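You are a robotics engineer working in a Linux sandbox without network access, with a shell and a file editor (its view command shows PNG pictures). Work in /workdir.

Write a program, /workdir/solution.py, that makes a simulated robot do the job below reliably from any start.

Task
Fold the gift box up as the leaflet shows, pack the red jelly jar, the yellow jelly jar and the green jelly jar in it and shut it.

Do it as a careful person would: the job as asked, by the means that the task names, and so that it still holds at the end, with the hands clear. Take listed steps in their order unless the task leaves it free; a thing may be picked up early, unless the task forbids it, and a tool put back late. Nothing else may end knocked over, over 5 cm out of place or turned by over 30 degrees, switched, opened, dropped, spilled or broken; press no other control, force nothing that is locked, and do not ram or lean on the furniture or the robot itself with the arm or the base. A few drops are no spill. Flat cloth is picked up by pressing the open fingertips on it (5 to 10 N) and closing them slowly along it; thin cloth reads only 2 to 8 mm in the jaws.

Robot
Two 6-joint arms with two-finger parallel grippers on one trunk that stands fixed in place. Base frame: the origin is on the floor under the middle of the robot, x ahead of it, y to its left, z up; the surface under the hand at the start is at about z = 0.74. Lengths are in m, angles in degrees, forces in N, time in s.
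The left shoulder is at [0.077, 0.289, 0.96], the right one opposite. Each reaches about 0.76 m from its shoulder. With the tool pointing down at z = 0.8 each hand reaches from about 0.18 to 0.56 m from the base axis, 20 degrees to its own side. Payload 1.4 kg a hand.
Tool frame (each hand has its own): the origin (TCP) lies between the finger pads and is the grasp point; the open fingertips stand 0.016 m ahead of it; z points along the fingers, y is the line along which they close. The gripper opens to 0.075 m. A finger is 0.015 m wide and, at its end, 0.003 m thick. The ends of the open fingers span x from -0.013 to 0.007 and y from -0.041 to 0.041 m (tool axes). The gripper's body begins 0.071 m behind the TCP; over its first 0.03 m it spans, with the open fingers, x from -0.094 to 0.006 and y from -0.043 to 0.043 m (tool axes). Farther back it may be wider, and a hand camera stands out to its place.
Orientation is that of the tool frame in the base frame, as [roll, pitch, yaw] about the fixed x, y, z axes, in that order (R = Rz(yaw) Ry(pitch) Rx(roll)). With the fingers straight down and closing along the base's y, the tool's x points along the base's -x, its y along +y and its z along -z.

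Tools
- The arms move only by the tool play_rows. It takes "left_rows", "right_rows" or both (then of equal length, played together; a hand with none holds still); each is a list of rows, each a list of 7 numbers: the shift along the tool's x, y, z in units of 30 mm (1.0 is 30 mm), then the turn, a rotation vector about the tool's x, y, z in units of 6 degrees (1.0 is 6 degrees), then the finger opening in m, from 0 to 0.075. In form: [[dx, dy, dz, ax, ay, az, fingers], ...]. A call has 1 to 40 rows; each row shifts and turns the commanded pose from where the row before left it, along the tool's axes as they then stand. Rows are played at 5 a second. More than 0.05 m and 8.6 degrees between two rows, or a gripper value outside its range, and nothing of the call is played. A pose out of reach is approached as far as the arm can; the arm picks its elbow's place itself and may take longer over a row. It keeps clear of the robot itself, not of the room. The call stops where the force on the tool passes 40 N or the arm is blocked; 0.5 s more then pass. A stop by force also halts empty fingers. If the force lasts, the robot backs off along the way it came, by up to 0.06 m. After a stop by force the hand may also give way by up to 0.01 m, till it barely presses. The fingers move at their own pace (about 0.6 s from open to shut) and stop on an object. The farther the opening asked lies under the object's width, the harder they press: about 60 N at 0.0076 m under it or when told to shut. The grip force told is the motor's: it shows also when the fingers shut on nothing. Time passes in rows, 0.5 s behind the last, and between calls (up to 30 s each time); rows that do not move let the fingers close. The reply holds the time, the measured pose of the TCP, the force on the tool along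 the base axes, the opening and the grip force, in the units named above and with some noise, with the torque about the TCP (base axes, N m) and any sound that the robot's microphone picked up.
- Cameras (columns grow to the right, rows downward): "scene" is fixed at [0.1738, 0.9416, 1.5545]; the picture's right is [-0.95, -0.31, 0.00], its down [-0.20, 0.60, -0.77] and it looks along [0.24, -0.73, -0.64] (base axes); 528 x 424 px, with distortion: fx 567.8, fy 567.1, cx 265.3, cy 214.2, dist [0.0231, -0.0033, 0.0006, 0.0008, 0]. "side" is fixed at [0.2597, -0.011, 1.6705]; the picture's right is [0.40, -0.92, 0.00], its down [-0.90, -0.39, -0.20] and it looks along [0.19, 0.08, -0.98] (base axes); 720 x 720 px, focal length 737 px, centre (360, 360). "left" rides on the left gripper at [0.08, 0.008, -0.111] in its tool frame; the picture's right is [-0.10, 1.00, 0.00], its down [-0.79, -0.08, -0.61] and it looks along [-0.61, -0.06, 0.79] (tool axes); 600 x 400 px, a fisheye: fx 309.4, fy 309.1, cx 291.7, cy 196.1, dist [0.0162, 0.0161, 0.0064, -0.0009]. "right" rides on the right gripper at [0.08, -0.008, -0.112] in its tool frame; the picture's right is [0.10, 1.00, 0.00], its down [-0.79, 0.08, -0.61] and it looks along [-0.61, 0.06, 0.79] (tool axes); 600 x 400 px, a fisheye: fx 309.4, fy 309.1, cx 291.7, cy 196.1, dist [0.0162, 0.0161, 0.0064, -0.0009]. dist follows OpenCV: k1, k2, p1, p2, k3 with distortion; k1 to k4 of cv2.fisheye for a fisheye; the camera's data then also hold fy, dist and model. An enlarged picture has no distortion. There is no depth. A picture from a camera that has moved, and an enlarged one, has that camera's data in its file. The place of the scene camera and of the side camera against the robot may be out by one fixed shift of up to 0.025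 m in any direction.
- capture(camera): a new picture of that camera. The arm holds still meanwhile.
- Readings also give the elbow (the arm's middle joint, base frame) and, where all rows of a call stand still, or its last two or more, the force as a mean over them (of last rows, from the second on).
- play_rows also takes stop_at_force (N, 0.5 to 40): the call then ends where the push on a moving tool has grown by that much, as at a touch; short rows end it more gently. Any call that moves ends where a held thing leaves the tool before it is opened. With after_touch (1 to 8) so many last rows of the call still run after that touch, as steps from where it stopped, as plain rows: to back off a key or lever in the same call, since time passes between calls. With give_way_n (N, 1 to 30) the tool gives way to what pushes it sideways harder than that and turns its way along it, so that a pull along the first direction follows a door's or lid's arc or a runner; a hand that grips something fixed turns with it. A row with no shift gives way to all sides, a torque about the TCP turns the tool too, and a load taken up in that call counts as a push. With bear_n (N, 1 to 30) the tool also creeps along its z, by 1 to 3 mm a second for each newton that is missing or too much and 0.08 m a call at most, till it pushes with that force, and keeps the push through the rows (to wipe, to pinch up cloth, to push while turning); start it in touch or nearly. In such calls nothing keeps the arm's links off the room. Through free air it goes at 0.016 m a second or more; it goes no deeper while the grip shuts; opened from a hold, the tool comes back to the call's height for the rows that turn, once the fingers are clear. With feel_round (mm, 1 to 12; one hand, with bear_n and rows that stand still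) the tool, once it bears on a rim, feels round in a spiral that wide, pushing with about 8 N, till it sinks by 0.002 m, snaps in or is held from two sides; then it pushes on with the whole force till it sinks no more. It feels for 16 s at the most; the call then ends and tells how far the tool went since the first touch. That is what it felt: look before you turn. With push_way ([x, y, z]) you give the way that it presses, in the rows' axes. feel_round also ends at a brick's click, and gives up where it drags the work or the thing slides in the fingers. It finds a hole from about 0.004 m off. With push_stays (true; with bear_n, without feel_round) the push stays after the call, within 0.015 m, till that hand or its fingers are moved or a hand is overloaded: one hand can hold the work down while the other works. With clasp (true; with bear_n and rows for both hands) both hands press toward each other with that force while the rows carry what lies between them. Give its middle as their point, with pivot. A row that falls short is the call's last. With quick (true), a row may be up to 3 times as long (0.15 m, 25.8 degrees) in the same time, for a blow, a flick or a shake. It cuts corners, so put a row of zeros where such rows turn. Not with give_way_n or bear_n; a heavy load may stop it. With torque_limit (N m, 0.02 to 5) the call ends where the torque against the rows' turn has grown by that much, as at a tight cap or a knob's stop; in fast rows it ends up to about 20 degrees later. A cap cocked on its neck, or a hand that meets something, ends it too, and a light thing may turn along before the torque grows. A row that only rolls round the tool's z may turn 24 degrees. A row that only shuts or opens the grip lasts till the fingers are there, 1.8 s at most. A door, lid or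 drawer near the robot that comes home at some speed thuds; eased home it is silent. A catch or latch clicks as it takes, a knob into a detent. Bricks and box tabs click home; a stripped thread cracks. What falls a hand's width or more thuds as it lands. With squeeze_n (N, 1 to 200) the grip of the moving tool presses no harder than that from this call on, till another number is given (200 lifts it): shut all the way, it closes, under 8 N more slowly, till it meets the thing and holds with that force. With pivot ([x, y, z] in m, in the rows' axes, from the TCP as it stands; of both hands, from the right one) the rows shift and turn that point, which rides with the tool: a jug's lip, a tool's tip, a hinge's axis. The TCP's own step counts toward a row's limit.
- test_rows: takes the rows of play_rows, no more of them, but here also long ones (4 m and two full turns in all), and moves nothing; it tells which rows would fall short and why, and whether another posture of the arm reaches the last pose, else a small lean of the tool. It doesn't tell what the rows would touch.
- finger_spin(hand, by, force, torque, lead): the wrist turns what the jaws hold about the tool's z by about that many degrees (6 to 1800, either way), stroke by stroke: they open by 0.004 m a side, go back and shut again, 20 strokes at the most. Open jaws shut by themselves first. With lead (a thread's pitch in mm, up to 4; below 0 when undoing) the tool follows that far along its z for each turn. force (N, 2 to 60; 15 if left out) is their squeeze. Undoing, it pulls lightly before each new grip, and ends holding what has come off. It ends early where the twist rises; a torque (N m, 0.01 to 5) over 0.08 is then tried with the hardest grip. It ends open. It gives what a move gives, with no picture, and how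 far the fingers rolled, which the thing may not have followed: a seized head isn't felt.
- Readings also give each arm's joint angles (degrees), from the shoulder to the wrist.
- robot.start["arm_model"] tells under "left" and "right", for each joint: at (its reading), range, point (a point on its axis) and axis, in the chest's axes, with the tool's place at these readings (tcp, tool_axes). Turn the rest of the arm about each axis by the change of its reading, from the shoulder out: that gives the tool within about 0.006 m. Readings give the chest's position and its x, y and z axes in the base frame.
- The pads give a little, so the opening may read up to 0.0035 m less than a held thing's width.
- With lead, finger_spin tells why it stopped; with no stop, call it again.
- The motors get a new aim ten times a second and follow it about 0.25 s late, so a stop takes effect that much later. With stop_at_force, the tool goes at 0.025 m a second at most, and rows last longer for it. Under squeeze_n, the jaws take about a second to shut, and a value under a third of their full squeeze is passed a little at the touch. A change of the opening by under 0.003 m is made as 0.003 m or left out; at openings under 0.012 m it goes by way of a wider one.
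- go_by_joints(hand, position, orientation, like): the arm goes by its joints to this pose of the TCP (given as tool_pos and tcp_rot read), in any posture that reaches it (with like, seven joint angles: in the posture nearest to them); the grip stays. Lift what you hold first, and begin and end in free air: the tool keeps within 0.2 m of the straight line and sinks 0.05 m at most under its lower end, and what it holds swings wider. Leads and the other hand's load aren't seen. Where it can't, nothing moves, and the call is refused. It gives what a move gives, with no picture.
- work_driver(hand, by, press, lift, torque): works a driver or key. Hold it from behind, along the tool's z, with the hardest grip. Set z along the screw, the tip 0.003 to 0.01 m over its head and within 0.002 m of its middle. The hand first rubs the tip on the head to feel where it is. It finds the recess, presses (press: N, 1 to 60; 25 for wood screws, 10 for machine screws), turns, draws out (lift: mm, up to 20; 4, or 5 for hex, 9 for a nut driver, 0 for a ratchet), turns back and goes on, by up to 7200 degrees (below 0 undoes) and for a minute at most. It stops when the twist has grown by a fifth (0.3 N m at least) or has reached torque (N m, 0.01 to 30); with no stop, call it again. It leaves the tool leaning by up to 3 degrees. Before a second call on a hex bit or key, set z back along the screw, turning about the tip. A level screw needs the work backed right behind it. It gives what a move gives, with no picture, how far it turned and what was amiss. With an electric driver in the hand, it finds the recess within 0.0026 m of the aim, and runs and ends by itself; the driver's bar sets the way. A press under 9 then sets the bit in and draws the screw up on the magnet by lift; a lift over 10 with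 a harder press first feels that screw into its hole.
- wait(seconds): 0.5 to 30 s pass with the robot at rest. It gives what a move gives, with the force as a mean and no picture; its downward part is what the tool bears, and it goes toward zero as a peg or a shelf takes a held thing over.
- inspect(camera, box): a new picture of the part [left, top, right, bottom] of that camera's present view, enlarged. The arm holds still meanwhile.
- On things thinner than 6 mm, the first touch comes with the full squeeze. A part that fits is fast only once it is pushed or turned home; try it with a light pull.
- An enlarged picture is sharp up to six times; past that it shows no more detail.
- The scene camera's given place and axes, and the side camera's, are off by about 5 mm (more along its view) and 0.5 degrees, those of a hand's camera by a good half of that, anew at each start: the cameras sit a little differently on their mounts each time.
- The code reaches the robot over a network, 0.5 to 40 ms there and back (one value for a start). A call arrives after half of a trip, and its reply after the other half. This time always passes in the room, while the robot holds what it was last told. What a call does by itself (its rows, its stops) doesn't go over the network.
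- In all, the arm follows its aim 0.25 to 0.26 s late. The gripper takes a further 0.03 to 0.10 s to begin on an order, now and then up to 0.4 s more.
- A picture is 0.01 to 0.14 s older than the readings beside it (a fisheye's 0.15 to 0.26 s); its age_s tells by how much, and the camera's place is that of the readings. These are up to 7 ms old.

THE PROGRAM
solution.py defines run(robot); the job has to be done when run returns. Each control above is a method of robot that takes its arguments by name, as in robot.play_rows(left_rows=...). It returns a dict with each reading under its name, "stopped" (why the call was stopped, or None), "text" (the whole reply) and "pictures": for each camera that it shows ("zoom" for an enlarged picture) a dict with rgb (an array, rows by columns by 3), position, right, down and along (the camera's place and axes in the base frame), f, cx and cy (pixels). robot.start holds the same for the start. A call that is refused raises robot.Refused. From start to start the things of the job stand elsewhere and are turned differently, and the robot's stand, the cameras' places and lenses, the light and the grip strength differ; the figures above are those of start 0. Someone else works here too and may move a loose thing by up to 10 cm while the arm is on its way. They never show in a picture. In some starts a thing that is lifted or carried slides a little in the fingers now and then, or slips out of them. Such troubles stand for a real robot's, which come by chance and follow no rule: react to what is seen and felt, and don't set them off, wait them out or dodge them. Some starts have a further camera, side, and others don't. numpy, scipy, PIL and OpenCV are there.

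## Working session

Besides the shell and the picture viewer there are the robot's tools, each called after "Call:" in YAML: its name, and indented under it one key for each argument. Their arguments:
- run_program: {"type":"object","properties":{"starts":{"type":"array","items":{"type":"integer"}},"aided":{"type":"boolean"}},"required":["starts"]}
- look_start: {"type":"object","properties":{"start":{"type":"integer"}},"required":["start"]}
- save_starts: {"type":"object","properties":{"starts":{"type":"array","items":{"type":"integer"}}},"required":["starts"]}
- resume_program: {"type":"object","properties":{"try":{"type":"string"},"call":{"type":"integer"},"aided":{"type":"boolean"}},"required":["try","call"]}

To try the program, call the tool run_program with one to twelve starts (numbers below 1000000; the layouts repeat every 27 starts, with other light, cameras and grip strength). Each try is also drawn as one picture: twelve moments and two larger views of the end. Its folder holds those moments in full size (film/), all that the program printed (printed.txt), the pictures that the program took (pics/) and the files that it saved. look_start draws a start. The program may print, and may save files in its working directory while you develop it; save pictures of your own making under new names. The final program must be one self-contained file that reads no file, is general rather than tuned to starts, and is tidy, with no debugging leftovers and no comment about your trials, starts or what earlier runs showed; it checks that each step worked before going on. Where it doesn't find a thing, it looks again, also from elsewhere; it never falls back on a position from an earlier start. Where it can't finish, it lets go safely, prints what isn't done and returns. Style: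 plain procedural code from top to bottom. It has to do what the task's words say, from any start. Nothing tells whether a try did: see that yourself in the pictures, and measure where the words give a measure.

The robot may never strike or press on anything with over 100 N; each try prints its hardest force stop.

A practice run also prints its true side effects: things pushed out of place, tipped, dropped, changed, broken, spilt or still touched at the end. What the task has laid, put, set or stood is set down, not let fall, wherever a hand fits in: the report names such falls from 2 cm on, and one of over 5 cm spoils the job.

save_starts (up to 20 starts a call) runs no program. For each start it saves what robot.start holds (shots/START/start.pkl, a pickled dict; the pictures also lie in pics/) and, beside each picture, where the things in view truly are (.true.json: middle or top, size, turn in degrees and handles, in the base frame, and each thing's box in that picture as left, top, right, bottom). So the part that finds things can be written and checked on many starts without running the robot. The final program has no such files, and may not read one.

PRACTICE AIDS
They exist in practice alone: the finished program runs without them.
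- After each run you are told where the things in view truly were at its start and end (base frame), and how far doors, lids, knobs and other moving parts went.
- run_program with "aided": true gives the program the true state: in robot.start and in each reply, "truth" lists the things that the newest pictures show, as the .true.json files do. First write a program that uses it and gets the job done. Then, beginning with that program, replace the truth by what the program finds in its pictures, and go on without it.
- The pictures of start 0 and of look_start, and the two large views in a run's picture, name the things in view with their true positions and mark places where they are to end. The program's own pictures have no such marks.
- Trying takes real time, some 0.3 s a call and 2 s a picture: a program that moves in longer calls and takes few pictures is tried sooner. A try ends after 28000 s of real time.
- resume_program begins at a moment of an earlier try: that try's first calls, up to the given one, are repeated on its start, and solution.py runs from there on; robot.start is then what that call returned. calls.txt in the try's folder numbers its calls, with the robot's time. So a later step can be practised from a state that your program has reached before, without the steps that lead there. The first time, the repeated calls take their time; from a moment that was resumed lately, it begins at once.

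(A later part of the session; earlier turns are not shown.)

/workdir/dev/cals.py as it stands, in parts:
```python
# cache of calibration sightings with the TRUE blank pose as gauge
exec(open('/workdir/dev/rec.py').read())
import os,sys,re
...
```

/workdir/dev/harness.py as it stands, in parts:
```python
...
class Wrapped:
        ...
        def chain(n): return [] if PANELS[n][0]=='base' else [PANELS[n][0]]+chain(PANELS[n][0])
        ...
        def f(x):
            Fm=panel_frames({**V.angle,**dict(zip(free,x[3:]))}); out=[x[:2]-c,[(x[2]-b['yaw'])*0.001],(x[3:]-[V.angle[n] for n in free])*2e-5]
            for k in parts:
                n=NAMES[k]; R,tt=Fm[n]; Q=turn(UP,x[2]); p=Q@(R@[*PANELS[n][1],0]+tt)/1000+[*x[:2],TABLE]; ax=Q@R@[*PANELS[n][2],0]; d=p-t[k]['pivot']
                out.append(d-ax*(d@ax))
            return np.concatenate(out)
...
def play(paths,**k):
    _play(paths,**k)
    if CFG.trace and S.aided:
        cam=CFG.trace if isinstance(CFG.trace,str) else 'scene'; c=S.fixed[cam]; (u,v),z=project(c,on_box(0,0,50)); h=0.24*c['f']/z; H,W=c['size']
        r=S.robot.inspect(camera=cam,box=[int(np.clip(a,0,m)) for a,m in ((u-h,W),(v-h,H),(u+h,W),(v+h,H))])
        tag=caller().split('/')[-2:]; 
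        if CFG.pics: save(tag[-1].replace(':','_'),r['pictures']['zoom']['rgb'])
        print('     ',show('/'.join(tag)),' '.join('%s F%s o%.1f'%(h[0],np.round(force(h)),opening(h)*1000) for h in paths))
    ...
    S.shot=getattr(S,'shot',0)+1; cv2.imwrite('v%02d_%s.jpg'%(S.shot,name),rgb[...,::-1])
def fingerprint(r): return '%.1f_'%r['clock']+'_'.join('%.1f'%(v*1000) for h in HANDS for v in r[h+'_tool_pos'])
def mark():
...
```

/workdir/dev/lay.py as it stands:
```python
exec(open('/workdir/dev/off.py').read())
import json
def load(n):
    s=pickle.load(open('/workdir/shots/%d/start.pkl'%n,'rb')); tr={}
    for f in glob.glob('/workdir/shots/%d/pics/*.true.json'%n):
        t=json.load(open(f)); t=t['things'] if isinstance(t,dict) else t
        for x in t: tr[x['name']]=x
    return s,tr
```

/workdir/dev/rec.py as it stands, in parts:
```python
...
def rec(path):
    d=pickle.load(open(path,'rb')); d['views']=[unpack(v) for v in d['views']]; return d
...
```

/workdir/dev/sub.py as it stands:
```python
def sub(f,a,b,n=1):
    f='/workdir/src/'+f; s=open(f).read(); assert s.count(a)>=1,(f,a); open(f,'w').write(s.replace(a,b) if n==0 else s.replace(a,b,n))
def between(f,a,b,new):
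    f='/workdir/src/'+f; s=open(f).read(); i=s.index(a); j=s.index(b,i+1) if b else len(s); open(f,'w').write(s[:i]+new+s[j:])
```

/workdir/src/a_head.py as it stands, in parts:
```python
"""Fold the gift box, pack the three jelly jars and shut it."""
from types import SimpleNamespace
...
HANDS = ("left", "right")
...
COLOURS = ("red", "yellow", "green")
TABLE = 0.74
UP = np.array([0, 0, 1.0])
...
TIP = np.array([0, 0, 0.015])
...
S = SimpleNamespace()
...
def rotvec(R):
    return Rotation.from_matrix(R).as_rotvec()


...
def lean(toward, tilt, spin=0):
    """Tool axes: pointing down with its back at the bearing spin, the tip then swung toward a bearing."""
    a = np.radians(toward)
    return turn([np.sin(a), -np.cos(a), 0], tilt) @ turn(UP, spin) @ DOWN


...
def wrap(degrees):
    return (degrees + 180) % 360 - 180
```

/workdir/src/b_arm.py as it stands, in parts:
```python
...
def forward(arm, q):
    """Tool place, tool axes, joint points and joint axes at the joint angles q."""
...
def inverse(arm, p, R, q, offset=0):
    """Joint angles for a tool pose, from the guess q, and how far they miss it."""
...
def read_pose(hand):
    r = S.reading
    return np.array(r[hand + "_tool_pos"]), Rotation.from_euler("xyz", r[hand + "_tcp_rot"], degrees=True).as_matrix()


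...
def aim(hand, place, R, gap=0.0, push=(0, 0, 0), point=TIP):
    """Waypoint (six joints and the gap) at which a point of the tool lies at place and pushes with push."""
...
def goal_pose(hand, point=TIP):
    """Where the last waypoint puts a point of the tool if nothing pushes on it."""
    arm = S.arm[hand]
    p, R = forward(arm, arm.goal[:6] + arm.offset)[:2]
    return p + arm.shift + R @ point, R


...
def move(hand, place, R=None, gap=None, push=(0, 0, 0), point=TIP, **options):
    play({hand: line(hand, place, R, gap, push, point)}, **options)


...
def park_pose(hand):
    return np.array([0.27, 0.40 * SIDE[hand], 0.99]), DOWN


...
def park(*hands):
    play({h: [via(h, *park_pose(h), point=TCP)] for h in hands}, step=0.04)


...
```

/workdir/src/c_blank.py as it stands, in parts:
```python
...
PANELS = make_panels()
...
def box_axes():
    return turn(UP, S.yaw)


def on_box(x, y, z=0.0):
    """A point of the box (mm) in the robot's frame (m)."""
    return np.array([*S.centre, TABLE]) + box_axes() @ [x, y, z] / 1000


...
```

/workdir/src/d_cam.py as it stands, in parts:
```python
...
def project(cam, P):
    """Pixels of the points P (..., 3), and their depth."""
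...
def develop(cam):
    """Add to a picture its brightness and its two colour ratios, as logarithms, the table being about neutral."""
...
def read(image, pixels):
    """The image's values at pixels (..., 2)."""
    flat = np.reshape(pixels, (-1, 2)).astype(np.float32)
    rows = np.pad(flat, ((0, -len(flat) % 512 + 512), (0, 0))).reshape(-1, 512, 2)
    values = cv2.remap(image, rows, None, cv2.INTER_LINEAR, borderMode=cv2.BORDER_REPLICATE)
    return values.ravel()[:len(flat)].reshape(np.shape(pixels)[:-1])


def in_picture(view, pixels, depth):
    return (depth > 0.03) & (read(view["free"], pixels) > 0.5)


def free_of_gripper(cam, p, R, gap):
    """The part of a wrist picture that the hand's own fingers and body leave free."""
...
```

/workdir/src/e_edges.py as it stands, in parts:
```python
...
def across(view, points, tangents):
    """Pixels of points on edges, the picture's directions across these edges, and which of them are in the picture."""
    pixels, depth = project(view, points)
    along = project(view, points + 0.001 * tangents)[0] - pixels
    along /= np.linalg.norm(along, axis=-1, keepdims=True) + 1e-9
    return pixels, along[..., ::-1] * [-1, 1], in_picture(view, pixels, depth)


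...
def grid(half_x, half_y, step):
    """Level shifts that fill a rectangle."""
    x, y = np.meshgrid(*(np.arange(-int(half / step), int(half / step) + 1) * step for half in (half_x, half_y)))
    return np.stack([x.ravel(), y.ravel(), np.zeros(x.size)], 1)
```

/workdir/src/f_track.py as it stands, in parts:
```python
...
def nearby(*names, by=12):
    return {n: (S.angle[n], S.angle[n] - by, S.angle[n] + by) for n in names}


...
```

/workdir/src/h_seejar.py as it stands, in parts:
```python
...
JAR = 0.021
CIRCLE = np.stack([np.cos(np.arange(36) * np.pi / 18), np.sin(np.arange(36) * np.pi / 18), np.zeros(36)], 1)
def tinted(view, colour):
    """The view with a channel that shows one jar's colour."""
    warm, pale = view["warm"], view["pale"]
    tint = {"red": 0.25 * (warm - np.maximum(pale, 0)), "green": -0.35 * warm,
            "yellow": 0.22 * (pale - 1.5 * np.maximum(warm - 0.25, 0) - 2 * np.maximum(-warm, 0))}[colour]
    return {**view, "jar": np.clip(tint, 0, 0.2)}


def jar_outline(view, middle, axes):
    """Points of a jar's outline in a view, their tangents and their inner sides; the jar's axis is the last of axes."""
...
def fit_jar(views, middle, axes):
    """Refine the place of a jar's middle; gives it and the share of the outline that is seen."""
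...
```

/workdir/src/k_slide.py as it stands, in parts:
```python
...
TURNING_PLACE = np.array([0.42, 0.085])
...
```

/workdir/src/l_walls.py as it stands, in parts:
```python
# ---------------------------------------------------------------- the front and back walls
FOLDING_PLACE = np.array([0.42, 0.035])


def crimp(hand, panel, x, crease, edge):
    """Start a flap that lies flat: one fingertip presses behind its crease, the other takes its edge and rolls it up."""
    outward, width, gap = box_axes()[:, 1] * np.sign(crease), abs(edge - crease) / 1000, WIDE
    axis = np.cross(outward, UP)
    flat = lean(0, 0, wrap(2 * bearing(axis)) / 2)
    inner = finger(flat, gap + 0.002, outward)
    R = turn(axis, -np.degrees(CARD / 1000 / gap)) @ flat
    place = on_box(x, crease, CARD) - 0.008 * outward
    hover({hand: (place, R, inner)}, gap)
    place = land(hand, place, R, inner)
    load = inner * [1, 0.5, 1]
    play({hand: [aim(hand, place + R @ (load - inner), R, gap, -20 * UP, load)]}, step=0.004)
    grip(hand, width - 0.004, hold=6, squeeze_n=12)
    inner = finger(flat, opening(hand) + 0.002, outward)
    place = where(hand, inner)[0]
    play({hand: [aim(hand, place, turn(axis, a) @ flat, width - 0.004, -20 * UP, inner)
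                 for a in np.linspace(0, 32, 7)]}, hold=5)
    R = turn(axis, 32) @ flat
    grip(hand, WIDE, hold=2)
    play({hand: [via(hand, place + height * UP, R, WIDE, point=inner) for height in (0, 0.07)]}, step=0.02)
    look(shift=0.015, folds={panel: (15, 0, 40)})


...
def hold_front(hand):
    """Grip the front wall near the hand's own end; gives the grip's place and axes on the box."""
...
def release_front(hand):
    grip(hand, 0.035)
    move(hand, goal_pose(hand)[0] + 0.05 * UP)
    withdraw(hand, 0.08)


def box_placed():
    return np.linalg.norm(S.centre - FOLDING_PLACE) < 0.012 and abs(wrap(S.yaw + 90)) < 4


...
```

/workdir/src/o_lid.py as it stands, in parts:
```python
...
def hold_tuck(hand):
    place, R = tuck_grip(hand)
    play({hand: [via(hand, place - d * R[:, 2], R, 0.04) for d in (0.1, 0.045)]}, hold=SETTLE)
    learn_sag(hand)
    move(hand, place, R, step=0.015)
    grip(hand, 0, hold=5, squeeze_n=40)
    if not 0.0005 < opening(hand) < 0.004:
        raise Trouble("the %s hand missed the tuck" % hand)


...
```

```bash
cd /workdir; cat > /tmp/e.py <<'E'
exec(open('/workdir/dev/sub.py').read())
sub('l_walls.py','''    play({hand: [aim(hand, place + R @ (load - inner), R, gap, -20 * UP, load)]}, step=0.004)''','''    play({hand: [aim(hand, place + R @ (load - inner), R, gap, -17 * UP, load)]}, step=0.004)''')
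sub('l_walls.py','width - 0.004, -20 * UP, inner)','width - 0.004, -15 * UP, inner)')
sub('o_lid.py','''    move(hand, place, R, step=0.015)
''','''    play({hand: [via(hand, place - d * R[:, 2], R, 0.04) for d in (0.02, 0)]}, step=0.015)
''')
E
python3 /tmp/e.py
cat > dev/mock.py <<'E'
exec(open('/workdir/dev/rec.py').read())
import traceback,copy,collections
np.set_printoptions(precision=3,suppress=True,linewidth=190)
BASE=pickle.load(open('/workdir/state/075_start12_470.pkl','rb'))
LOG=collections.defaultdict(lambda:[999,999,0,0]); FAIL=collections.Counter()
def who():
    return '/'.join('%s:%d'%(f.name,f.lineno) for f in traceback.extract_stack() if f.filename.startswith('/workdir/src') and f.name not in('play','move','line','<listcomp>','<dictcomp>','via','aim','until','<lambda>'))[-48:]
def arms(rng):
    S.arm=copy.deepcopy(BASE['arm'])
    for h,a in S.arm.items():
        a.offset=np.radians(np.clip(rng.normal(0,[.5,.3,.3,3,2,3]),-6.5,6.5)); a.shift=np.zeros(3); a.mount=np.zeros(6)
        q=inverse(a,*park_pose(h),a.at)[0]; a.shift=forward(a,q)[0]-forward(a,q+a.offset)[0]; a.goal=np.r_[q,0]
_via=via
def via(hand,place,R,gap=0.0,push=(0,0,0),point=TIP):
    w=_via(hand,place,R,gap,push,point)
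    if not np.any(push):
        a=S.arm[hand]; p,Q=forward(a,w[:6]+a.offset)[:2]; L=LOG[who()]
        L[2]=max(L[2],np.degrees(np.linalg.norm(rotvec(Q@R.T)))); L[3]=max(L[3],1000*np.linalg.norm(p+a.shift+Q@point-place))
    return w
PATH=[]
def play(paths,step=0.03,hold=0,**o):
    L=LOG[who()]
    for h,p in paths.items():
        a=S.arm[h]
        for w in p:
            L[0]=min(L[0],np.degrees(w[2])); L[1]=min(L[1],np.degrees(np.minimum(w[:6]-a.range[:,0],a.range[:,1]-w[:6]).min())); PATH.append((h,a.goal,w,who())); a.goal=w
def where(hand,point=TIP): return goal_pose(hand,point)
def land(hand,place,R,point=TIP): play({hand:[aim(hand,place,R,S.arm[hand].goal[6],point=point)]}); return place
def learn_sag(hand,share=0): pass
def force(hand): return np.zeros(3)
HOLD=[0.0015]
def opening(hand): return max(S.arm[hand].goal[6],HOLD[0])
def look(shift=0,swing=0,folds={}): S.angle.update({k:v[0] for k,v in folds.items()}); park(*HANDS)
def report(elbow=30,room=2,dev=4):
    for k,L in LOG.items():
        if L[0]<elbow or L[1]<room or L[2]>dev or L[3]>3: print('%-50s elbow %3.0f room %4.1f dev %4.1f miss %.0f'%(k,*L))
    for k,v in FAIL.items(): print('FAIL',v,k)
def attempt(f,*a):
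    try: f(*a)
    except Trouble as t:
        import sys
        FAIL['/'.join('%s:%d'%(f.name,f.lineno) for f in traceback.extract_tb(sys.exc_info()[2]) if f.filename.startswith('/workdir/src') and f.name not in('<listcomp>','aim'))+' '+str(t)[:24]]+=1; park(*HANDS)
E
cat > dev/m1.py <<'E'
exec(open('/workdir/dev/mock.py').read())
rng=np.random.default_rng(0); S.clicks=0; S.carried=None
def jit(c,yaw,dx=(-.012,.012)):
    S.centre=np.array(c)+[rng.uniform(*dx),rng.uniform(-.012,.012)]; S.yaw=yaw+rng.uniform(-4,4)
for i in range(40):
    arms(rng); S.angle=dict.fromkeys(PANELS,0.0); B=TURNING_PLACE-[0,0.045]
    jit(B,0); attempt(crimp,"left", "tuck", -20, 208.7, 260.2)
    jit(B,0); attempt(crimp,"left", "front", -32, -51, -108.3)
    jit(B,0); attempt(raise_back)
    jit(B-[0,0.005],0); attempt(raise_front); S.angle.update(front=86,back=86)
    jit(B,0); attempt(place_box)
    for h in HANDS: jit(FOLDING_PLACE,-90,(-.005,.016)); attempt(fold_ears,h)
    jit(FOLDING_PLACE,-90,(-.005,.016)); attempt(straighten_back)
    for h in HANDS: jit(FOLDING_PLACE,-90); attempt(roll_side,h)
    S.angle.update(front=90,back=88,lid=0,tuck=12)
    jit(FOLDING_PLACE,-90,(-.005,.016)); attempt(lean_lid_back); S.angle['lid']=-22
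    jit(FOLDING_PLACE,-90,(-.005,.03)); attempt(place_box)
    for h in HANDS: jit(FOLDING_PLACE,-90,(-.005,.014)); attempt(fold_wing,h)
    jit(FOLDING_PLACE,-90,(-.005,.014)); attempt(bend_tuck)
    jit(FOLDING_PLACE,-90,(-.005,.014)); attempt(shut_lid)
report()
E
time python3 dev/m1.py
```

```text
crimp:14/hover:223                                 elbow  24 room  0.9 dev  0.0 miss 0
crimp:15                                           elbow  30 room  7.1 dev  0.0 miss 0
crimp:21                                           elbow  27 room 11.4 dev  0.0 miss 0
raise_back:78/get_under:60/hover:222               elbow  56 room  1.1 dev  2.5 miss 0
raise_back:78/get_under:60/hover:223               elbow  50 room  0.6 dev  0.0 miss 0
raise_front:102/lift_off:40                        elbow  28 room  4.9 dev  0.0 miss 0
fold_ears:24/fold_flap:11                          elbow 115 room  0.0 dev  7.8 miss 0
fold_ears:24/fold_flap:14                          elbow 108 room  1.4 dev  0.0 miss 0
fold_ears:24/fold_flap:16/withdraw:194             elbow 127 room  0.0 dev  3.1 miss 0
fold_ears:24/fold_flap:16/withdraw:195             elbow 999 room 999.0 dev 12.5 miss 0
fold_wing:28/hold_tuck:13                          elbow  18 room  0.0 dev 14.5 miss 1
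fold_wing:28/hold_tuck:15                          elbow  12 room  0.0 dev  6.7 miss 1
fold_wing:28/hold_tuck:16/grip:199                 elbow  15 room  1.0 dev  0.0 miss 0
fold_wing:31/release_tuck:22/grip:199              elbow  15 room  1.0 dev  0.0 miss 0
fold_wing:31/release_tuck:23/withdraw:194          elbow  18 room  0.3 dev  5.4 miss 0
fold_wing:31/release_tuck:23/withdraw:195          elbow 999 room 999.0 dev 10.9 miss 0
bend_tuck:36/hold_tuck:13                          elbow  18 room  1.4 dev 10.3 miss 0
bend_tuck:36/hold_tuck:15                          elbow  18 room  2.9 dev  4.6 miss 0
bend_tuck:36/hold_tuck:16/grip:199                 elbow  18 room  6.1 dev  0.0 miss 0
shut_lid:72/on_tuck:59                             elbow 999 room 999.0 dev  8.8 miss 0
shut_lid:72                                        elbow  13 room  1.0 dev  0.0 miss 0
shut_lid:78                                        elbow  15 room  5.4 dev  0.0 miss 0
FAIL 1 fold_ears:24/fold_flap:11 the left hand cannot rea
real	0m43.371s
user	0m42.472s
sys	0m0.237s
```

```bash
cd /workdir; cat > /tmp/e.py <<'E'
exec(open('/workdir/dev/sub.py').read())
sub('l_walls.py','''FOLDING_PLACE = np.array([0.42, 0.035])
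''','''FOLDING_PLACE = np.array([0.422, 0.035])
PACKING_PLACE = np.array([0.395, 0.035])
''')
between('l_walls.py','def box_placed():',None,'''def box_at(place):
    return np.linalg.norm(S.centre - place) < 0.012 and abs(wrap(S.yaw + 90)) < 4


def place_box(place):
    """Take the box by its front wall and stand it on a place, lid away from the robot."""
    spot, axes = hold_front("left")
    start, yaw, swing = S.centre, S.yaw, wrap(-90 - S.yaw)
    way = []
    for t in np.linspace(0, 1, 2 + int(abs(swing) / 12)):
        bow = [0, 0.035 * np.sin(np.pi * t) * abs(swing) / 90]
        S.centre, S.yaw = start + (place - start) * t + bow, yaw + swing * t
        way.append(aim("left", on_box(*spot) + 0.003 * UP, box_axes() @ axes))
    play({"left": way + [aim("left", on_box(*spot), box_axes() @ axes, push=-2 * UP)]}, step=0.02)
    release_front("left")
    look(shift=0.02, swing=10, folds=nearby("front", "back"))
''')
E
python3 /tmp/e.py
sed -i 's/jit(B,0); attempt(place_box)/jit(B,0); attempt(place_box,FOLDING_PLACE)/; s/jit(FOLDING_PLACE,-90,(-.005,.03)); attempt(place_box)/jit(FOLDING_PLACE,-90,(-.005,.03)); attempt(place_box,PACKING_PLACE)/; s/jit(FOLDING_PLACE,-90,(-.005,.014))/jit(PACKING_PLACE,-90,(-.005,.014))/' dev/m1.py; python3 dev/m1.py | grep -v "^crimp\|^raise"
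```

```text
fold_ears:24/fold_flap:11                          elbow 115 room  0.0 dev  7.8 miss 0
fold_ears:24/fold_flap:14                          elbow 107 room  1.3 dev  0.0 miss 0
fold_ears:24/fold_flap:16/withdraw:194             elbow 127 room  0.0 dev  3.1 miss 0
fold_ears:24/fold_flap:16/withdraw:195             elbow 999 room 999.0 dev 12.5 miss 0
fold_wing:28/hold_tuck:13                          elbow  34 room  0.0 dev 12.4 miss 1
fold_wing:28/hold_tuck:15                          elbow  39 room  0.1 dev  4.1 miss 0
fold_wing:28/hold_tuck:16/grip:199                 elbow  39 room  0.1 dev  0.0 miss 0
fold_wing:31/release_tuck:22/grip:199              elbow  39 room  0.1 dev  0.0 miss 0
fold_wing:31/release_tuck:23/withdraw:194          elbow  31 room  0.0 dev  5.9 miss 0
fold_wing:31/release_tuck:23/withdraw:195          elbow 999 room 999.0 dev 11.7 miss 1
bend_tuck:36/hold_tuck:13                          elbow  30 room  0.0 dev  7.6 miss 1
bend_tuck:36/hold_tuck:15                          elbow  27 room  2.9 dev  0.9 miss 0
bend_tuck:36/hold_tuck:16/grip:199                 elbow  28 room  5.9 dev  0.0 miss 0
bend_tuck:42                                       elbow  64 room  0.7 dev  0.0 miss 0
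shut_lid:72/on_tuck:59                             elbow 999 room 999.0 dev  4.6 miss 0
shut_lid:72                                        elbow  14 room  0.0 dev  0.0 miss 0
FAIL 1 bend_tuck:42/at:40 the right hand cannot re
FAIL 1 fold_ears:24/fold_flap:11 the left hand cannot rea
```

```bash
cd /workdir; cat > /tmp/a.py <<'E'
exec(open('/workdir/dev/mock.py').read())
rng=np.random.default_rng(0); arms(rng); arm=S.arm['right']; print(arm.point[0])
for o4 in (-5,0,5):
  arm.offset=np.radians([0,0,0,o4,0,0]); q=inverse(arm,*park_pose('right'),arm.at)[0]; arm.shift=forward(arm,q)[0]-forward(arm,q+arm.offset)[0]
  for t,h in ((30,.031),(45,.031),(55,.031),(60,.038),(64,.044)):
    out=[]
    for el in (12,18,25,30):
        r=0.5
        while True:
            p=np.r_[arm.point[0][:2],TABLE+h]+r*np.array([np.cos(.33),np.sin(.33),0]); q,m=inverse(arm,p-arm.shift,lean(19,t,19),arm.at,arm.offset)
            if m>0.001 or np.degrees(q[2])<el: break
            r+=0.002
        out.append(r)
    print(o4,t,np.round(out,3),np.round(np.degrees(q)))
E
python3 /tmp/a.py; python3 - <<'E'
import cv2
im=cv2.imread('/workdir/runs/075_start3/film/10_102s.png'); print(im.shape); cv2.imwrite('/tmp/s.jpg',cv2.resize(im[30:300,130:528],None,fx=2.5,fy=2.5,interpolation=cv2.INTER_CUBIC))
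E
```

```text
[ 0.06  -0.3    0.919]
-5 30 [0.602 0.602 0.6   0.596] [18. 78. 29. 48. 89. -1.]
-5 45 [0.66  0.66  0.658 0.654] [18. 81. 29. 29. 89. -1.]
-5 55 [0.694 0.692 0.69  0.688] [18. 86. 27. 18. 89. -1.]
-5 60 [0.708 0.706 0.704 0.702] [18. 86. 27. 11. 89. -1.]
-5 64 [0.718 0.716 0.714 0.712] [18. 87. 27.  6. 89. -1.]
0 30 [0.618 0.618 0.616 0.612] [19. 78. 29. 43. 90. -0.]
0 45 [0.676 0.676 0.674 0.67 ] [19. 81. 30. 24. 90. -0.]
0 55 [0.71  0.708 0.706 0.704] [19. 85. 27. 13. 90. -0.]
0 60 [0.724 0.722 0.72  0.718] [19. 86. 28.  6. 90. -0.]
0 64 [0.734 0.732 0.73  0.728] [19. 86. 28.  1. 90. -0.]
5 30 [0.634 0.632 0.63  0.628] [20. 78. 28. 39. 91.  1.]
5 45 [0.692 0.692 0.69  0.686] [20. 81. 29. 20. 91.  1.]
5 55 [0.726 0.724 0.722 0.72 ] [20. 85. 27.  8. 91.  1.]
5 60 [0.74  0.738 0.736 0.734] [20. 85. 28.  2. 91.  1.]
5 64 [0.75  0.748 0.746 0.744] [20. 86. 28. -3. 91.  1.]
(400, 640, 3)
```

View /tmp/s.jpg

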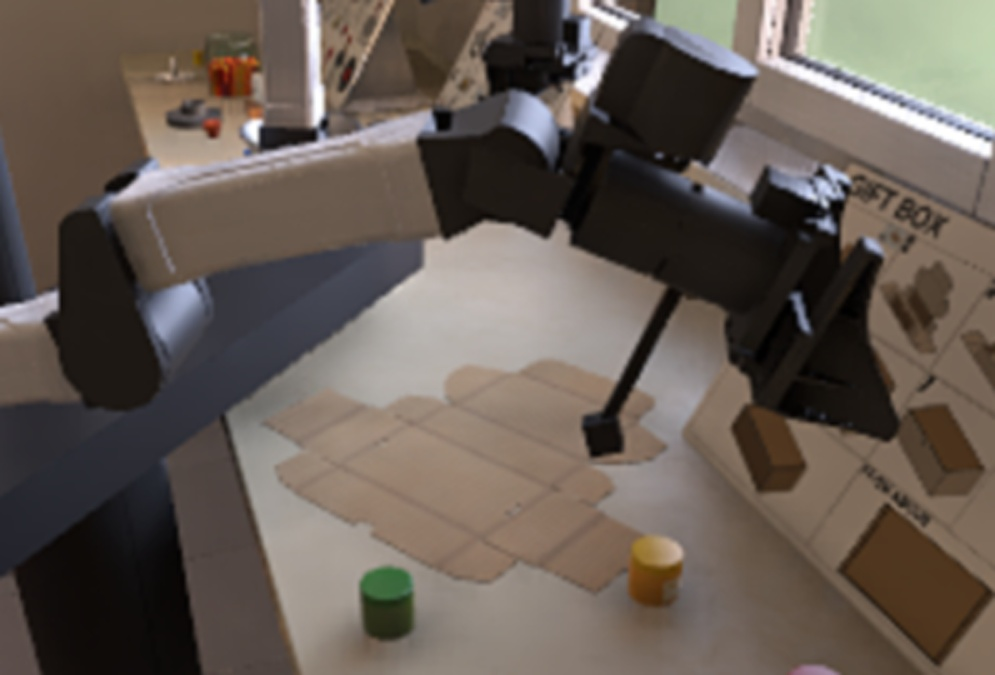

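```bash
cd /workdir; cat > dev/jd.py <<'E'
# collects wrist views with true jar places
exec(open('/workdir/dev/rec.py').read())
np.set_printoptions(precision=3,suppress=True,linewidth=190)
def jar_data(patterns=('075*','07[0-4]*','06[0-9]*'),every=1):
    for pat in patterns:
        for f in sorted(glob.glob('/workdir/runs/%s/rec_*.pkl'%pat))[::every]:
            d=rec(f)
            if 'true' not in d: continue
            for v in d['views']:
                if 'q' in v: yield f[14:].replace('_start','s').replace('/rec_','#')[:-4],v,d['true']['jars']
def start_data(ns):
    for n in ns:
        s,tr=load(n); jars={c:np.array(tr[c+' jelly jar']['centre']) for c in COLOURS}
        for h in HANDS:
            cam=s['pictures'][h]; p=np.array(s[h+'_tool_pos']); R=Rotation.from_euler('xyz',s[h+'_tcp_rot'],degrees=True).as_matrix()
            yield '%d%s'%(n,h[0]),develop({**cam,'free':free_of_gripper(cam,p,R,0.075)}),jars
E
cat > /tmp/a.py <<'E'
exec(open('/workdir/dev/jd.py').read())
tiles={c:[] for c in COLOURS}; vals={c:[] for c in COLOURS}
for name,v,jars in start_data(list(range(33))+[1003,2004,5555,77777]):
    if name[-1]!='r': continue
    for c in COLOURS:
        px,z=project(v,jars[c]); 
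        if not in_picture(v,px[None],z[None])[0] or not(30<px[0]<570 and 30<px[1]<370): tiles[c].append(np.zeros((60,60,3),np.uint8)); continue
        tiles[c].append(v['rgb'][int(px[1])-30:int(px[1])+30,int(px[0])-30:int(px[0])+30,::-1])
rows=[np.hstack((tiles[c]+[tiles[c][0]*0])[k:k+19]) for c in COLOURS for k in (0,19)]
cv2.imwrite('/tmp/s.jpg',np.vstack(rows))
E
python3 /tmp/a.py
```

```text
(no output)
```

View /tmp/s.jpg

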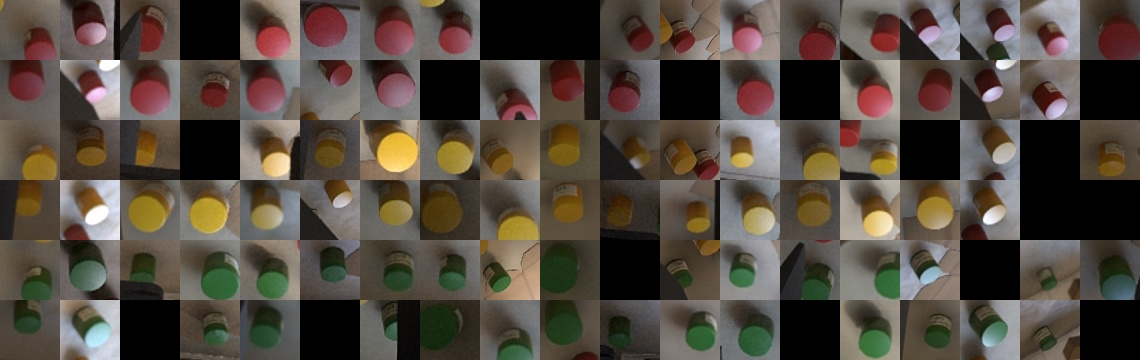

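```bash
cd /workdir; cat > /tmp/a.py <<'E'
exec(open('/workdir/dev/jd.py').read())
import itertools
places=np.array([0.52,0,TABLE+JAR+0.001])+grid(0.3,0.45,0.006)
probes = np.vstack([0.013 * CIRCLE[::9] + 0.015 * UP, 0.008 * CIRCLE[::12] - 0.008 * UP, 0.05 * CIRCLE[::6]])
out=[]
for name,v,jars in itertools.chain(start_data(list(range(33))+[1003,2004,5555,77777]),jar_data(('075*',),2)):
    pixels, depth = project(v, places[:, None] + probes); inp=in_picture(v, pixels, depth)
    for c in COLOURS:
        w=tinted(v,c); tint = read(cv2.blur(w["jar"], (3, 3)), pixels) * inp
        score=np.maximum(tint[:, :7].mean(1) - tint[:, 7:].mean(1), 0)
        d=np.linalg.norm((places-jars[c])[:,:2],axis=1)
        for kind,m in (('T',d<0.06),('F',d>0.11)):
            i=np.flatnonzero(m)[score[m].argmax()]
            if score[i]<0.03: continue
            p,sh=fit_jar([w],places[i],np.eye(3)); px=pixels[i,:7]
            out.append((kind,c,name,score[i],sh,np.linalg.norm(p-v['position']),np.median(read(v['warm'],px)),np.median(read(v['pale'],px)),inp[i,:7].mean(),*p[:2]))
pickle.dump(out,open('/tmp/j.pkl','wb'))
for c in COLOURS:
    for kind in 'TF':
        L=[o for o in out if o[0]==kind and o[1]==c and o[8]==1]; A=np.array([o[3:8] for o in L])
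        if len(L): print(c,kind,len(L),' '.join('%s %s'%(n,np.percentile(A[:,k],[0,5,50,95,100]).round(2)) for k,n in ((0,'score'),(1,'share'),(3,'warm'),(4,'pale'))))
for o in sorted([o for o in out if o[0]=='F'],key=lambda o:-o[3])[:16]: print(o[:3],np.round(o[3:],2))
print()
for o in sorted([o for o in out if o[0]=='T' and o[8]==1],key=lambda o:o[3])[:12]: print(o[:3],np.round(o[3:],2))
E
python3 /tmp/a.py
```

```text
red T 100 score [0.1  0.12 0.19 0.2  0.2 ] share [0.16 0.34 0.54 0.8  0.89] warm [0.44 0.62 0.96 1.21 1.31] pale [-0.27 -0.13  0.    0.13  0.28]
red F 32 score [0.03 0.03 0.04 0.06 0.07] share [0.1  0.15 0.24 0.37 0.44] warm [-0.04 -0.01  0.35  0.68  0.8 ] pale [-0.05 -0.02  0.16  0.39  0.46]
yellow T 97 score [0.05 0.11 0.17 0.19 0.19] share [0.14 0.31 0.58 0.75 0.85] warm [0.07 0.12 0.2  0.3  0.35] pale [0.17 0.58 1.07 1.39 1.73]
yellow F 105 score [0.03 0.03 0.05 0.07 0.1 ] share [0.02 0.12 0.29 0.52 0.6 ] warm [-0.26 -0.16  0.2   0.32  0.57] pale [-0.05  0.19  0.3   0.71  0.9 ]
green T 88 score [0.06 0.1  0.17 0.2  0.2 ] share [0.27 0.34 0.52 0.72 0.85] warm [-0.76 -0.7  -0.55 -0.36 -0.19] pale [-0.1   0.05  0.53  0.72  0.81]
green F 7 score [0.03 0.03 0.03 0.03 0.04] share [0.11 0.11 0.23 0.41 0.46] warm [-0.15 -0.15 -0.11 -0.1  -0.09] pale [-0.24 -0.24 -0.17 -0.07 -0.07]
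('F', 'yellow', '13l') [0.1  0.29 0.53 0.23 0.81 1.   0.28 0.47]
('F', 'yellow', '8l') [ 0.07  0.17  0.41 -0.04  0.7   1.    0.48 -0.01]
('F', 'yellow', '9l') [ 0.07  0.2   0.47 -0.08  0.9   1.    0.35 -0.18]
('F', 'yellow', '075s0#035_box') [ 0.07  0.21  0.34  0.28  0.49  1.    0.4  -0.06]
('F', 'yellow', '075s0#041_jar') [ 0.07  0.3   0.26  0.25  0.44  1.    0.41 -0.05]
('F', 'yellow', '26r') [ 0.07  0.44  0.49  0.22  0.41  0.86  0.66 -0.11]
('F', 'yellow', '28l') [ 0.07  0.52  0.52 -0.16  0.84  1.    0.45 -0.18]
('F', 'red', '1l') [ 0.07  0.36  0.66  0.8   0.46  1.    0.51 -0.34]
('F', 'yellow', '075s12#032_jar') [ 0.07  0.19  0.24  0.26  0.4   1.    0.41 -0.05]
('F', 'yellow', '075s0#037_box') [ 0.07  0.18  0.34  0.26  0.47  1.    0.39 -0.06]
('F', 'yellow', '075s12#024_box') [0.07 0.51 0.53 0.25 0.38 1.   0.32 0.25]
('F', 'yellow', '075s0#045_box') [ 0.06  0.31  0.6   0.19  0.3   1.    0.73 -0.03]
('F', 'yellow', '075s0#039_box') [ 0.06  0.34  0.61  0.2   0.3   1.    0.73 -0.03]
('F', 'yellow', '075s0#031_box') [0.06 0.54 0.64 0.19 0.3  1.   0.74 0.16]
('F', 'red', '1r') [ 0.06  0.18  0.45  0.65  0.21  1.    0.47 -0.45]
('F', 'yellow', '075s0#047_box') [ 0.06  0.38  0.58  0.19  0.28  1.    0.71 -0.02]

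('T', 'yellow', '77777l') [ 0.05  0.19  0.62  0.07  0.17  1.    0.63 -0.19]
('T', 'green', '16r') [ 0.06  0.74  0.65 -0.19  0.13  1.    0.57 -0.1 ]
('T', 'yellow', '075s12#038_box') [0.07 0.54 0.41 0.26 0.48 1.   0.44 0.04]
('T', 'green', '15r') [ 0.09  0.66  0.55 -0.28 -0.1   1.    0.43 -0.14]
('T', 'yellow', '075s12#036_box') [0.09 0.49 0.41 0.26 0.59 1.   0.44 0.04]
('T', 'yellow', '15l') [ 0.09  0.14  0.51  0.21  0.42  1.    0.54 -0.18]
('T', 'green', '20r') [ 0.1   0.42  0.45 -0.36 -0.09  1.    0.38 -0.14]
('T', 'green', '075s12#036_box') [ 0.1   0.43  0.38 -0.27 -0.02  1.    0.44  0.  ]
('T', 'green', '075s12#038_box') [ 0.1   0.46  0.38 -0.26 -0.03  1.    0.44  0.  ]
('T', 'green', '075s0#021_jar') [ 0.1   0.38  0.37 -0.37  0.28  1.    0.55 -0.18]
('T', 'green', '11l') [ 0.1   0.59  0.62 -0.4   0.73  1.    0.62 -0.16]
('T', 'red', '075s0#019_jar') [ 0.1   0.16  0.23  0.44 -0.24  1.    0.43 -0.09]
```

```bash
cd /workdir; cat > /tmp/e.py <<'E'
exec(open('/workdir/dev/sub.py').read())
between('h_seejar.py','    tint = {"red"','    return {**view','''    tint = {"red": 0.3 * (warm - 0.12 - 1.3 * np.maximum(pale, 0)), "green": -0.42 * (warm + 0.05),
            "yellow": 0.33 * (pale - 0.33 - 2 * np.maximum(warm - 0.27, 0) - 3 * np.maximum(0.05 - warm, 0))}[colour]
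''')
E
python3 /tmp/e.py; python3 /tmp/a.py | head -16;  python3 /tmp/a.py | tail -8
```

```text
red T 98 score [0.09 0.11 0.19 0.2  0.2 ] share [0.16 0.28 0.51 0.76 0.87] warm [0.44 0.62 0.96 1.21 1.31] pale [-0.27 -0.13  0.    0.13  0.28]
red F 5 score [0.03 0.03 0.03 0.05 0.05] share [0.15 0.15 0.18 0.33 0.34] warm [-0.02 -0.02  0.59  0.76  0.8 ] pale [-0.02 -0.01  0.2   0.41  0.46]
yellow T 92 score [0.05 0.09 0.18 0.2  0.2 ] share [0.23 0.26 0.49 0.74 0.8 ] warm [0.1  0.12 0.2  0.29 0.35] pale [0.54 0.68 1.1  1.38 1.73]
yellow F 7 score [0.03 0.03 0.04 0.08 0.09] share [0.12 0.14 0.21 0.4  0.47] warm [-0.19 -0.13  0.25  0.27  0.27] pale [0.02 0.15 0.47 0.84 0.85]
green T 88 score [0.06 0.11 0.18 0.2  0.2 ] share [0.24 0.34 0.49 0.71 0.84] warm [-0.76 -0.71 -0.54 -0.36 -0.19] pale [-0.1   0.05  0.52  0.73  0.81]
green F 3 score [0.03 0.03 0.03 0.04 0.04] share [0.1  0.12 0.28 0.45 0.47] warm [-0.15 -0.15 -0.14 -0.11 -0.11] pale [-0.24 -0.23 -0.17 -0.12 -0.12]
('F', 'yellow', '13l') [0.09 0.26 0.53 0.23 0.81 1.   0.28 0.47]
('F', 'red', '1r') [ 0.05  0.16  0.43  0.59  0.2   1.    0.47 -0.44]
('F', 'red', '075s12#012_jar') [ 0.04  0.15  0.82 -0.02 -0.01  1.    0.43  0.47]
('F', 'yellow', '9l') [ 0.04  0.47  0.5  -0.19  0.85  1.    0.39 -0.21]
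('F', 'yellow', '075s0#037_box') [ 0.04  0.2   0.35  0.27  0.5   1.    0.4  -0.04]
('F', 'red', '8l') [ 0.04  0.76  0.69  0.95  0.24  0.43  0.69 -0.29]
('F', 'yellow', '075s0#035_box') [ 0.04  0.23  0.35  0.27  0.47  1.    0.4  -0.04]
('F', 'yellow', '075s0#039_box') [ 0.04  0.19  0.37  0.25  0.47  1.    0.46 -0.05]
('F', 'green', '12r') [ 0.04  0.47  0.89 -0.11 -0.17  1.    0.65  0.37]
('F', 'yellow', '075s12#014_jar') [0.03 0.21 0.69 0.01 0.02 1.   0.29 0.41]
('T', 'yellow', '1003r') [ 0.08  0.41  0.44  0.25  0.57  1.    0.43 -0.2 ]
('T', 'yellow', '31r') [ 0.08  0.37  0.41  0.17  0.61  1.    0.42 -0.2 ]
('T', 'yellow', '23r') [ 0.09  0.25  0.4   0.21  0.69  1.    0.45 -0.11]
('T', 'red', '075s0#041_jar') [ 0.09  0.29  0.22  0.46 -0.12  1.    0.59 -0.12]
('T', 'red', '075s12#012_jar') [ 0.1   0.18  0.35  0.56  0.06  1.    0.38 -0.11]
('T', 'green', '15r') [ 0.1   0.65  0.55 -0.28 -0.1   1.    0.43 -0.14]
('T', 'red', '075s0#019_jar') [ 0.1   0.16  0.23  0.44 -0.24  1.    0.43 -0.09]
('T', 'green', '075s12#036_box') [ 0.1   0.42  0.38 -0.27 -0.02  1.    0.44  0.  ]
```

```bash
cd /workdir; sed -n 7,14p src/h_seejar.py; cat > /tmp/b.py <<'E'
exec(open('/workdir/dev/jd.py').read())
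tiles=[]
for f in sorted(glob.glob('/workdir/runs/07[0-5]*/rec_*jar.pkl')+glob.glob('/workdir/runs/06*/rec_*jar.pkl')):
    d=rec(f); c,around,half=d['args']; v=d['views'][0]
    if 'q' not in v or 'true' not in d: continue
    t=d['true']['jars'][c]; w=tinted(v,c)
    places = np.array([*around[:2], TABLE + JAR + 0.001]) + grid(half, half, 0.005)
    probes = np.vstack([0.013 * CIRCLE[::9] + 0.015 * UP, 0.008 * CIRCLE[::12] - 0.008 * UP, 0.05 * CIRCLE[::6]])
    pixels, depth = project(w, places[:, None] + probes); tint = read(cv2.blur(w["jar"], (3, 3)), pixels) * in_picture(w, pixels, depth)
    score=np.maximum(tint[:, :7].mean(1) - tint[:, 7:].mean(1), 0); p0=places[score.argmax()]
    p,sh=fit_jar([w],p0,np.eye(3)); e=(p-t)[:2]*1000
    if sh<0.35 or np.linalg.norm(e)>5.5:
        print(f[14:],c,half,'%.2f %.2f'%(score.max(),sh),np.round((p0-t)[:2]*1000),np.round(e,1))
        im=cv2.resize(v['rgb'][...,::-1],None,fx=2,fy=2)
        for m,col in ((p,(0,255,0)),(t,(255,0,0))):
            for u in project(v,jar_outline(v,m,np.eye(3))[0])[0]: cv2.circle(im,tuple(np.int32(u*2+1).tolist()),1,col,-1)
        u=np.int32(project(v,t)[0]*2); im=np.pad(im,((200,200),(200,200),(0,0))); u=np.clip(u,0,[1199,799]); tiles.append(im[u[1]+90:u[1]+310,u[0]+90:u[0]+310])
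tiles+=[tiles[0]*0]*(-len(tiles)%6)
cv2.imwrite('/tmp/s.jpg',np.vstack([np.hstack(tiles[i:i+6]) for i in range(0,len(tiles),6)]))
E
python3 /tmp/b.py
```

```text
def tinted(view, colour):
    """The view with a channel that shows one jar's colour."""
    warm, pale = view["warm"], view["pale"]
    tint = {"red": 0.3 * (warm - 0.12 - 1.3 * np.maximum(pale, 0)), "green": -0.42 * (warm + 0.05),
            "yellow": 0.33 * (pale - 0.33 - 2 * np.maximum(warm - 0.27, 0) - 3 * np.maximum(0.05 - warm, 0))}[colour]
    return {**view, "jar": np.clip(tint, 0, 0.2)}


064_start19/rec_033_jar.pkl yellow 0.04 0.20 0.34 [ 6. -6.] [ 2.4 -2.9]
064_start19/rec_034_jar.pkl green 0.04 0.19 0.34 [ 6. -2.] [ 0.7 -0.6]
070_start12/rec_004_jar.pkl yellow 0.2 0.16 0.32 [ 9. -5.] [ 3.1 -1.8]
070_start12/rec_007_jar.pkl yellow 0.04 0.17 0.26 [12. -3.] [ 3.6 -0.4]
072_start12/rec_018_jar.pkl yellow 0.2 0.14 0.27 [ 9. -5.] [ 3.8 -1. ]
073_start12/rec_018_jar.pkl yellow 0.2 0.13 0.27 [ 9. -5.] [ 3.4 -1.6]
075_start0/rec_006_jar.pkl yellow 0.2 0.11 0.37 [-9. -8.] [-1.3 -6. ]
075_start0/rec_009_jar.pkl green 0.2 0.18 0.40 [ 7. -3.] [-1.2 -5.4]
075_start0/rec_011_jar.pkl green 0.04 0.19 0.33 [ 4. -0.] [-0.6 -4.2]
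075_start0/rec_013_jar.pkl green 0.04 0.07 0.38 [-22.  -5.] [-8.7 -6.2]
075_start0/rec_014_jar.pkl green 0.2 0.19 0.44 [ 3. -5.] [-2.  -5.6]
075_start0/rec_015_jar.pkl green 0.2 0.20 0.37 [ 3. -6.] [-2.6 -6.2]
075_start0/rec_018_jar.pkl green 0.04 0.20 0.35 [2. 1.] [-1.6 -4.4]
075_start0/rec_021_jar.pkl yellow 0.04 0.12 0.31 [-6. -5.] [ 0.6 -4.5]
075_start0/rec_023_jar.pkl yellow 0.04 0.11 0.31 [ -3. -11.] [ 0.1 -4.5]
075_start0/rec_024_jar.pkl yellow 0.04 0.11 0.29 [-6. -9.] [-0.2 -2.5]
075_start0/rec_042_jar.pkl yellow 0.04 0.20 0.22 [ 6. -6.] [-2.7 -6.6]
075_start12/rec_005_jar.pkl yellow 0.2 0.16 0.33 [ 7. -7.] [ 1.6 -1.6]
075_start12/rec_008_jar.pkl yellow 0.04 0.18 0.26 [11. -3.] [2.6 0.2]
075_start12/rec_012_jar.pkl red 0.2 0.10 0.17 [-19. -22.] [-11.6  -9.8]
075_start12/rec_033_jar.pkl yellow 0.04 0.15 0.33 [ 6. -6.] [ 2.  -2.1]
075_start12/rec_034_jar.pkl green 0.04 0.19 0.25 [ 9. -7.] [ 0.1 -2.7]
075_start3/rec_003_jar.pkl red 0.2 0.20 0.47 [115.  31.] [107.2  34.8]
```

View /tmp/s.jpg

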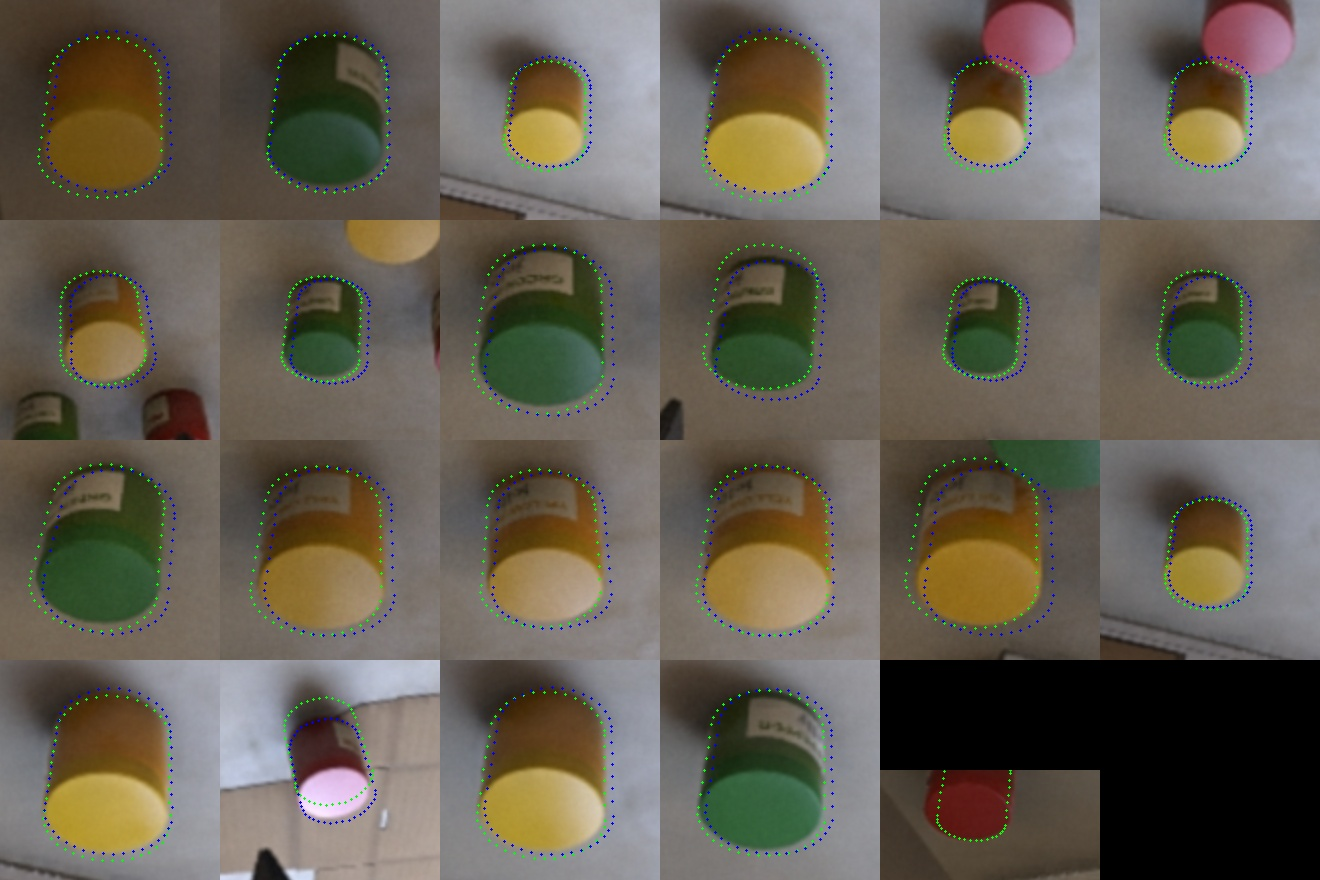

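```bash
cd /workdir; cat > /tmp/b.py <<'E'
exec(open('/workdir/dev/jd.py').read())
D=[]
for f in sorted(glob.glob('/workdir/runs/07[0-5]*/rec_*jar.pkl')+glob.glob('/workdir/runs/06*/rec_*jar.pkl')):
    d=rec(f); c,around,half=d['args']; v=d['views'][0]
    if 'q' not in v or 'true' not in d or 'start3' in f: continue
    D.append((f,tinted(v,c),d['true']['jars'][c]))
print(len(D)); s,tr=load(0); print(tr['red jelly jar'])
def outline(RAD,H):
    def jar_outline(view, middle, axes):
        eye, out, up = view["position"] - middle, CIRCLE @ axes.T, axes[:, 2]
        facing = out @ eye > RAD
        points, tangents = [], []
        for end in (1, -1):
            rim = facing != (end * up @ eye > H)
            points += list(RAD * out[rim] + H*end * up)
            tangents += list(np.cross(up, out[rim]))
        for i in np.flatnonzero(facing != np.roll(facing, 1)):
            points += [RAD * out[i] + H*h * up for h in np.linspace(-0.85, 0.85, 7)]
            tangents += [up] * 7
        points, tangents = middle + np.array(points), np.array(tangents)
        pixels, normals, _ = across(view, points, tangents)
        return points, tangents, np.sign(((project(view, middle)[0] - pixels) * normals).sum(1))
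    return jar_outline
for RAD in (0.021,0.02,0.0195,0.019,0.018):
  for H in (0.021,0.02,0.019):
    jar_outline=outline(RAD,H); R=[fit_jar([w],t+[0.003,-0.003,0],np.eye(3)) for f,w,t in D[::2]]
    E=np.array([(p-t)[:2]*1000 for (p,sh),(f,w,t) in zip(R,D[::2])])
    print(RAD,H,np.percentile([r[1] for r in R],[0,10,50]),E.mean(0),E.std(0))
E
python3 /tmp/b.py
```

```text
46
{'name': 'red jelly jar', 'centre': [0.422, -0.114, 0.761], 'size': [0.042, 0.042, 0.042], 'yaw': 20.0, 'tilt': 0, 'foot_top_z': [0.74, 0.782], 'box': [125, 146, 165, 190]}
0.021 0.021 [0.233 0.269 0.397] [ 0.536 -2.563] [1.26  1.951]
0.021 0.02 [0.262 0.299 0.455] [ 0.011 -2.638] [1.224 1.811]
0.021 0.019 [0.268 0.408 0.586] [-0.272 -2.659] [1.303 1.768]
0.02 0.021 [0.355 0.436 0.617] [-0.581 -2.765] [1.301 1.629]
0.02 0.02 [0.408 0.52  0.692] [-0.766 -2.866] [1.35  1.658]
0.02 0.019 [0.41  0.496 0.645] [-0.454 -2.82 ] [1.286 1.647]
0.0195 0.021 [0.457 0.554 0.691] [-0.965 -2.926] [1.321 1.612]
0.0195 0.02 [0.473 0.544 0.691] [-1.003 -2.998] [1.388 1.655]
0.0195 0.019 [0.408 0.49  0.627] [-0.362 -2.904] [1.417 1.57 ]
0.019 0.021 [0.471 0.541 0.677] [-1.268 -3.087] [1.344 1.608]
0.019 0.02 [0.448 0.507 0.611] [-0.939 -3.066] [1.364 1.576]
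0.019 0.019 [0.373 0.403 0.561] [-0.419 -2.984] [1.561 1.528]
0.018 0.021 [0.361 0.387 0.526] [-1.143 -3.342] [1.435 1.399]
0.018 0.02 [0.304 0.33  0.496] [-0.696 -3.224] [1.651 1.368]
0.018 0.019 [0.18  0.323 0.412] [-0.35  -2.788] [1.914 1.595]
```

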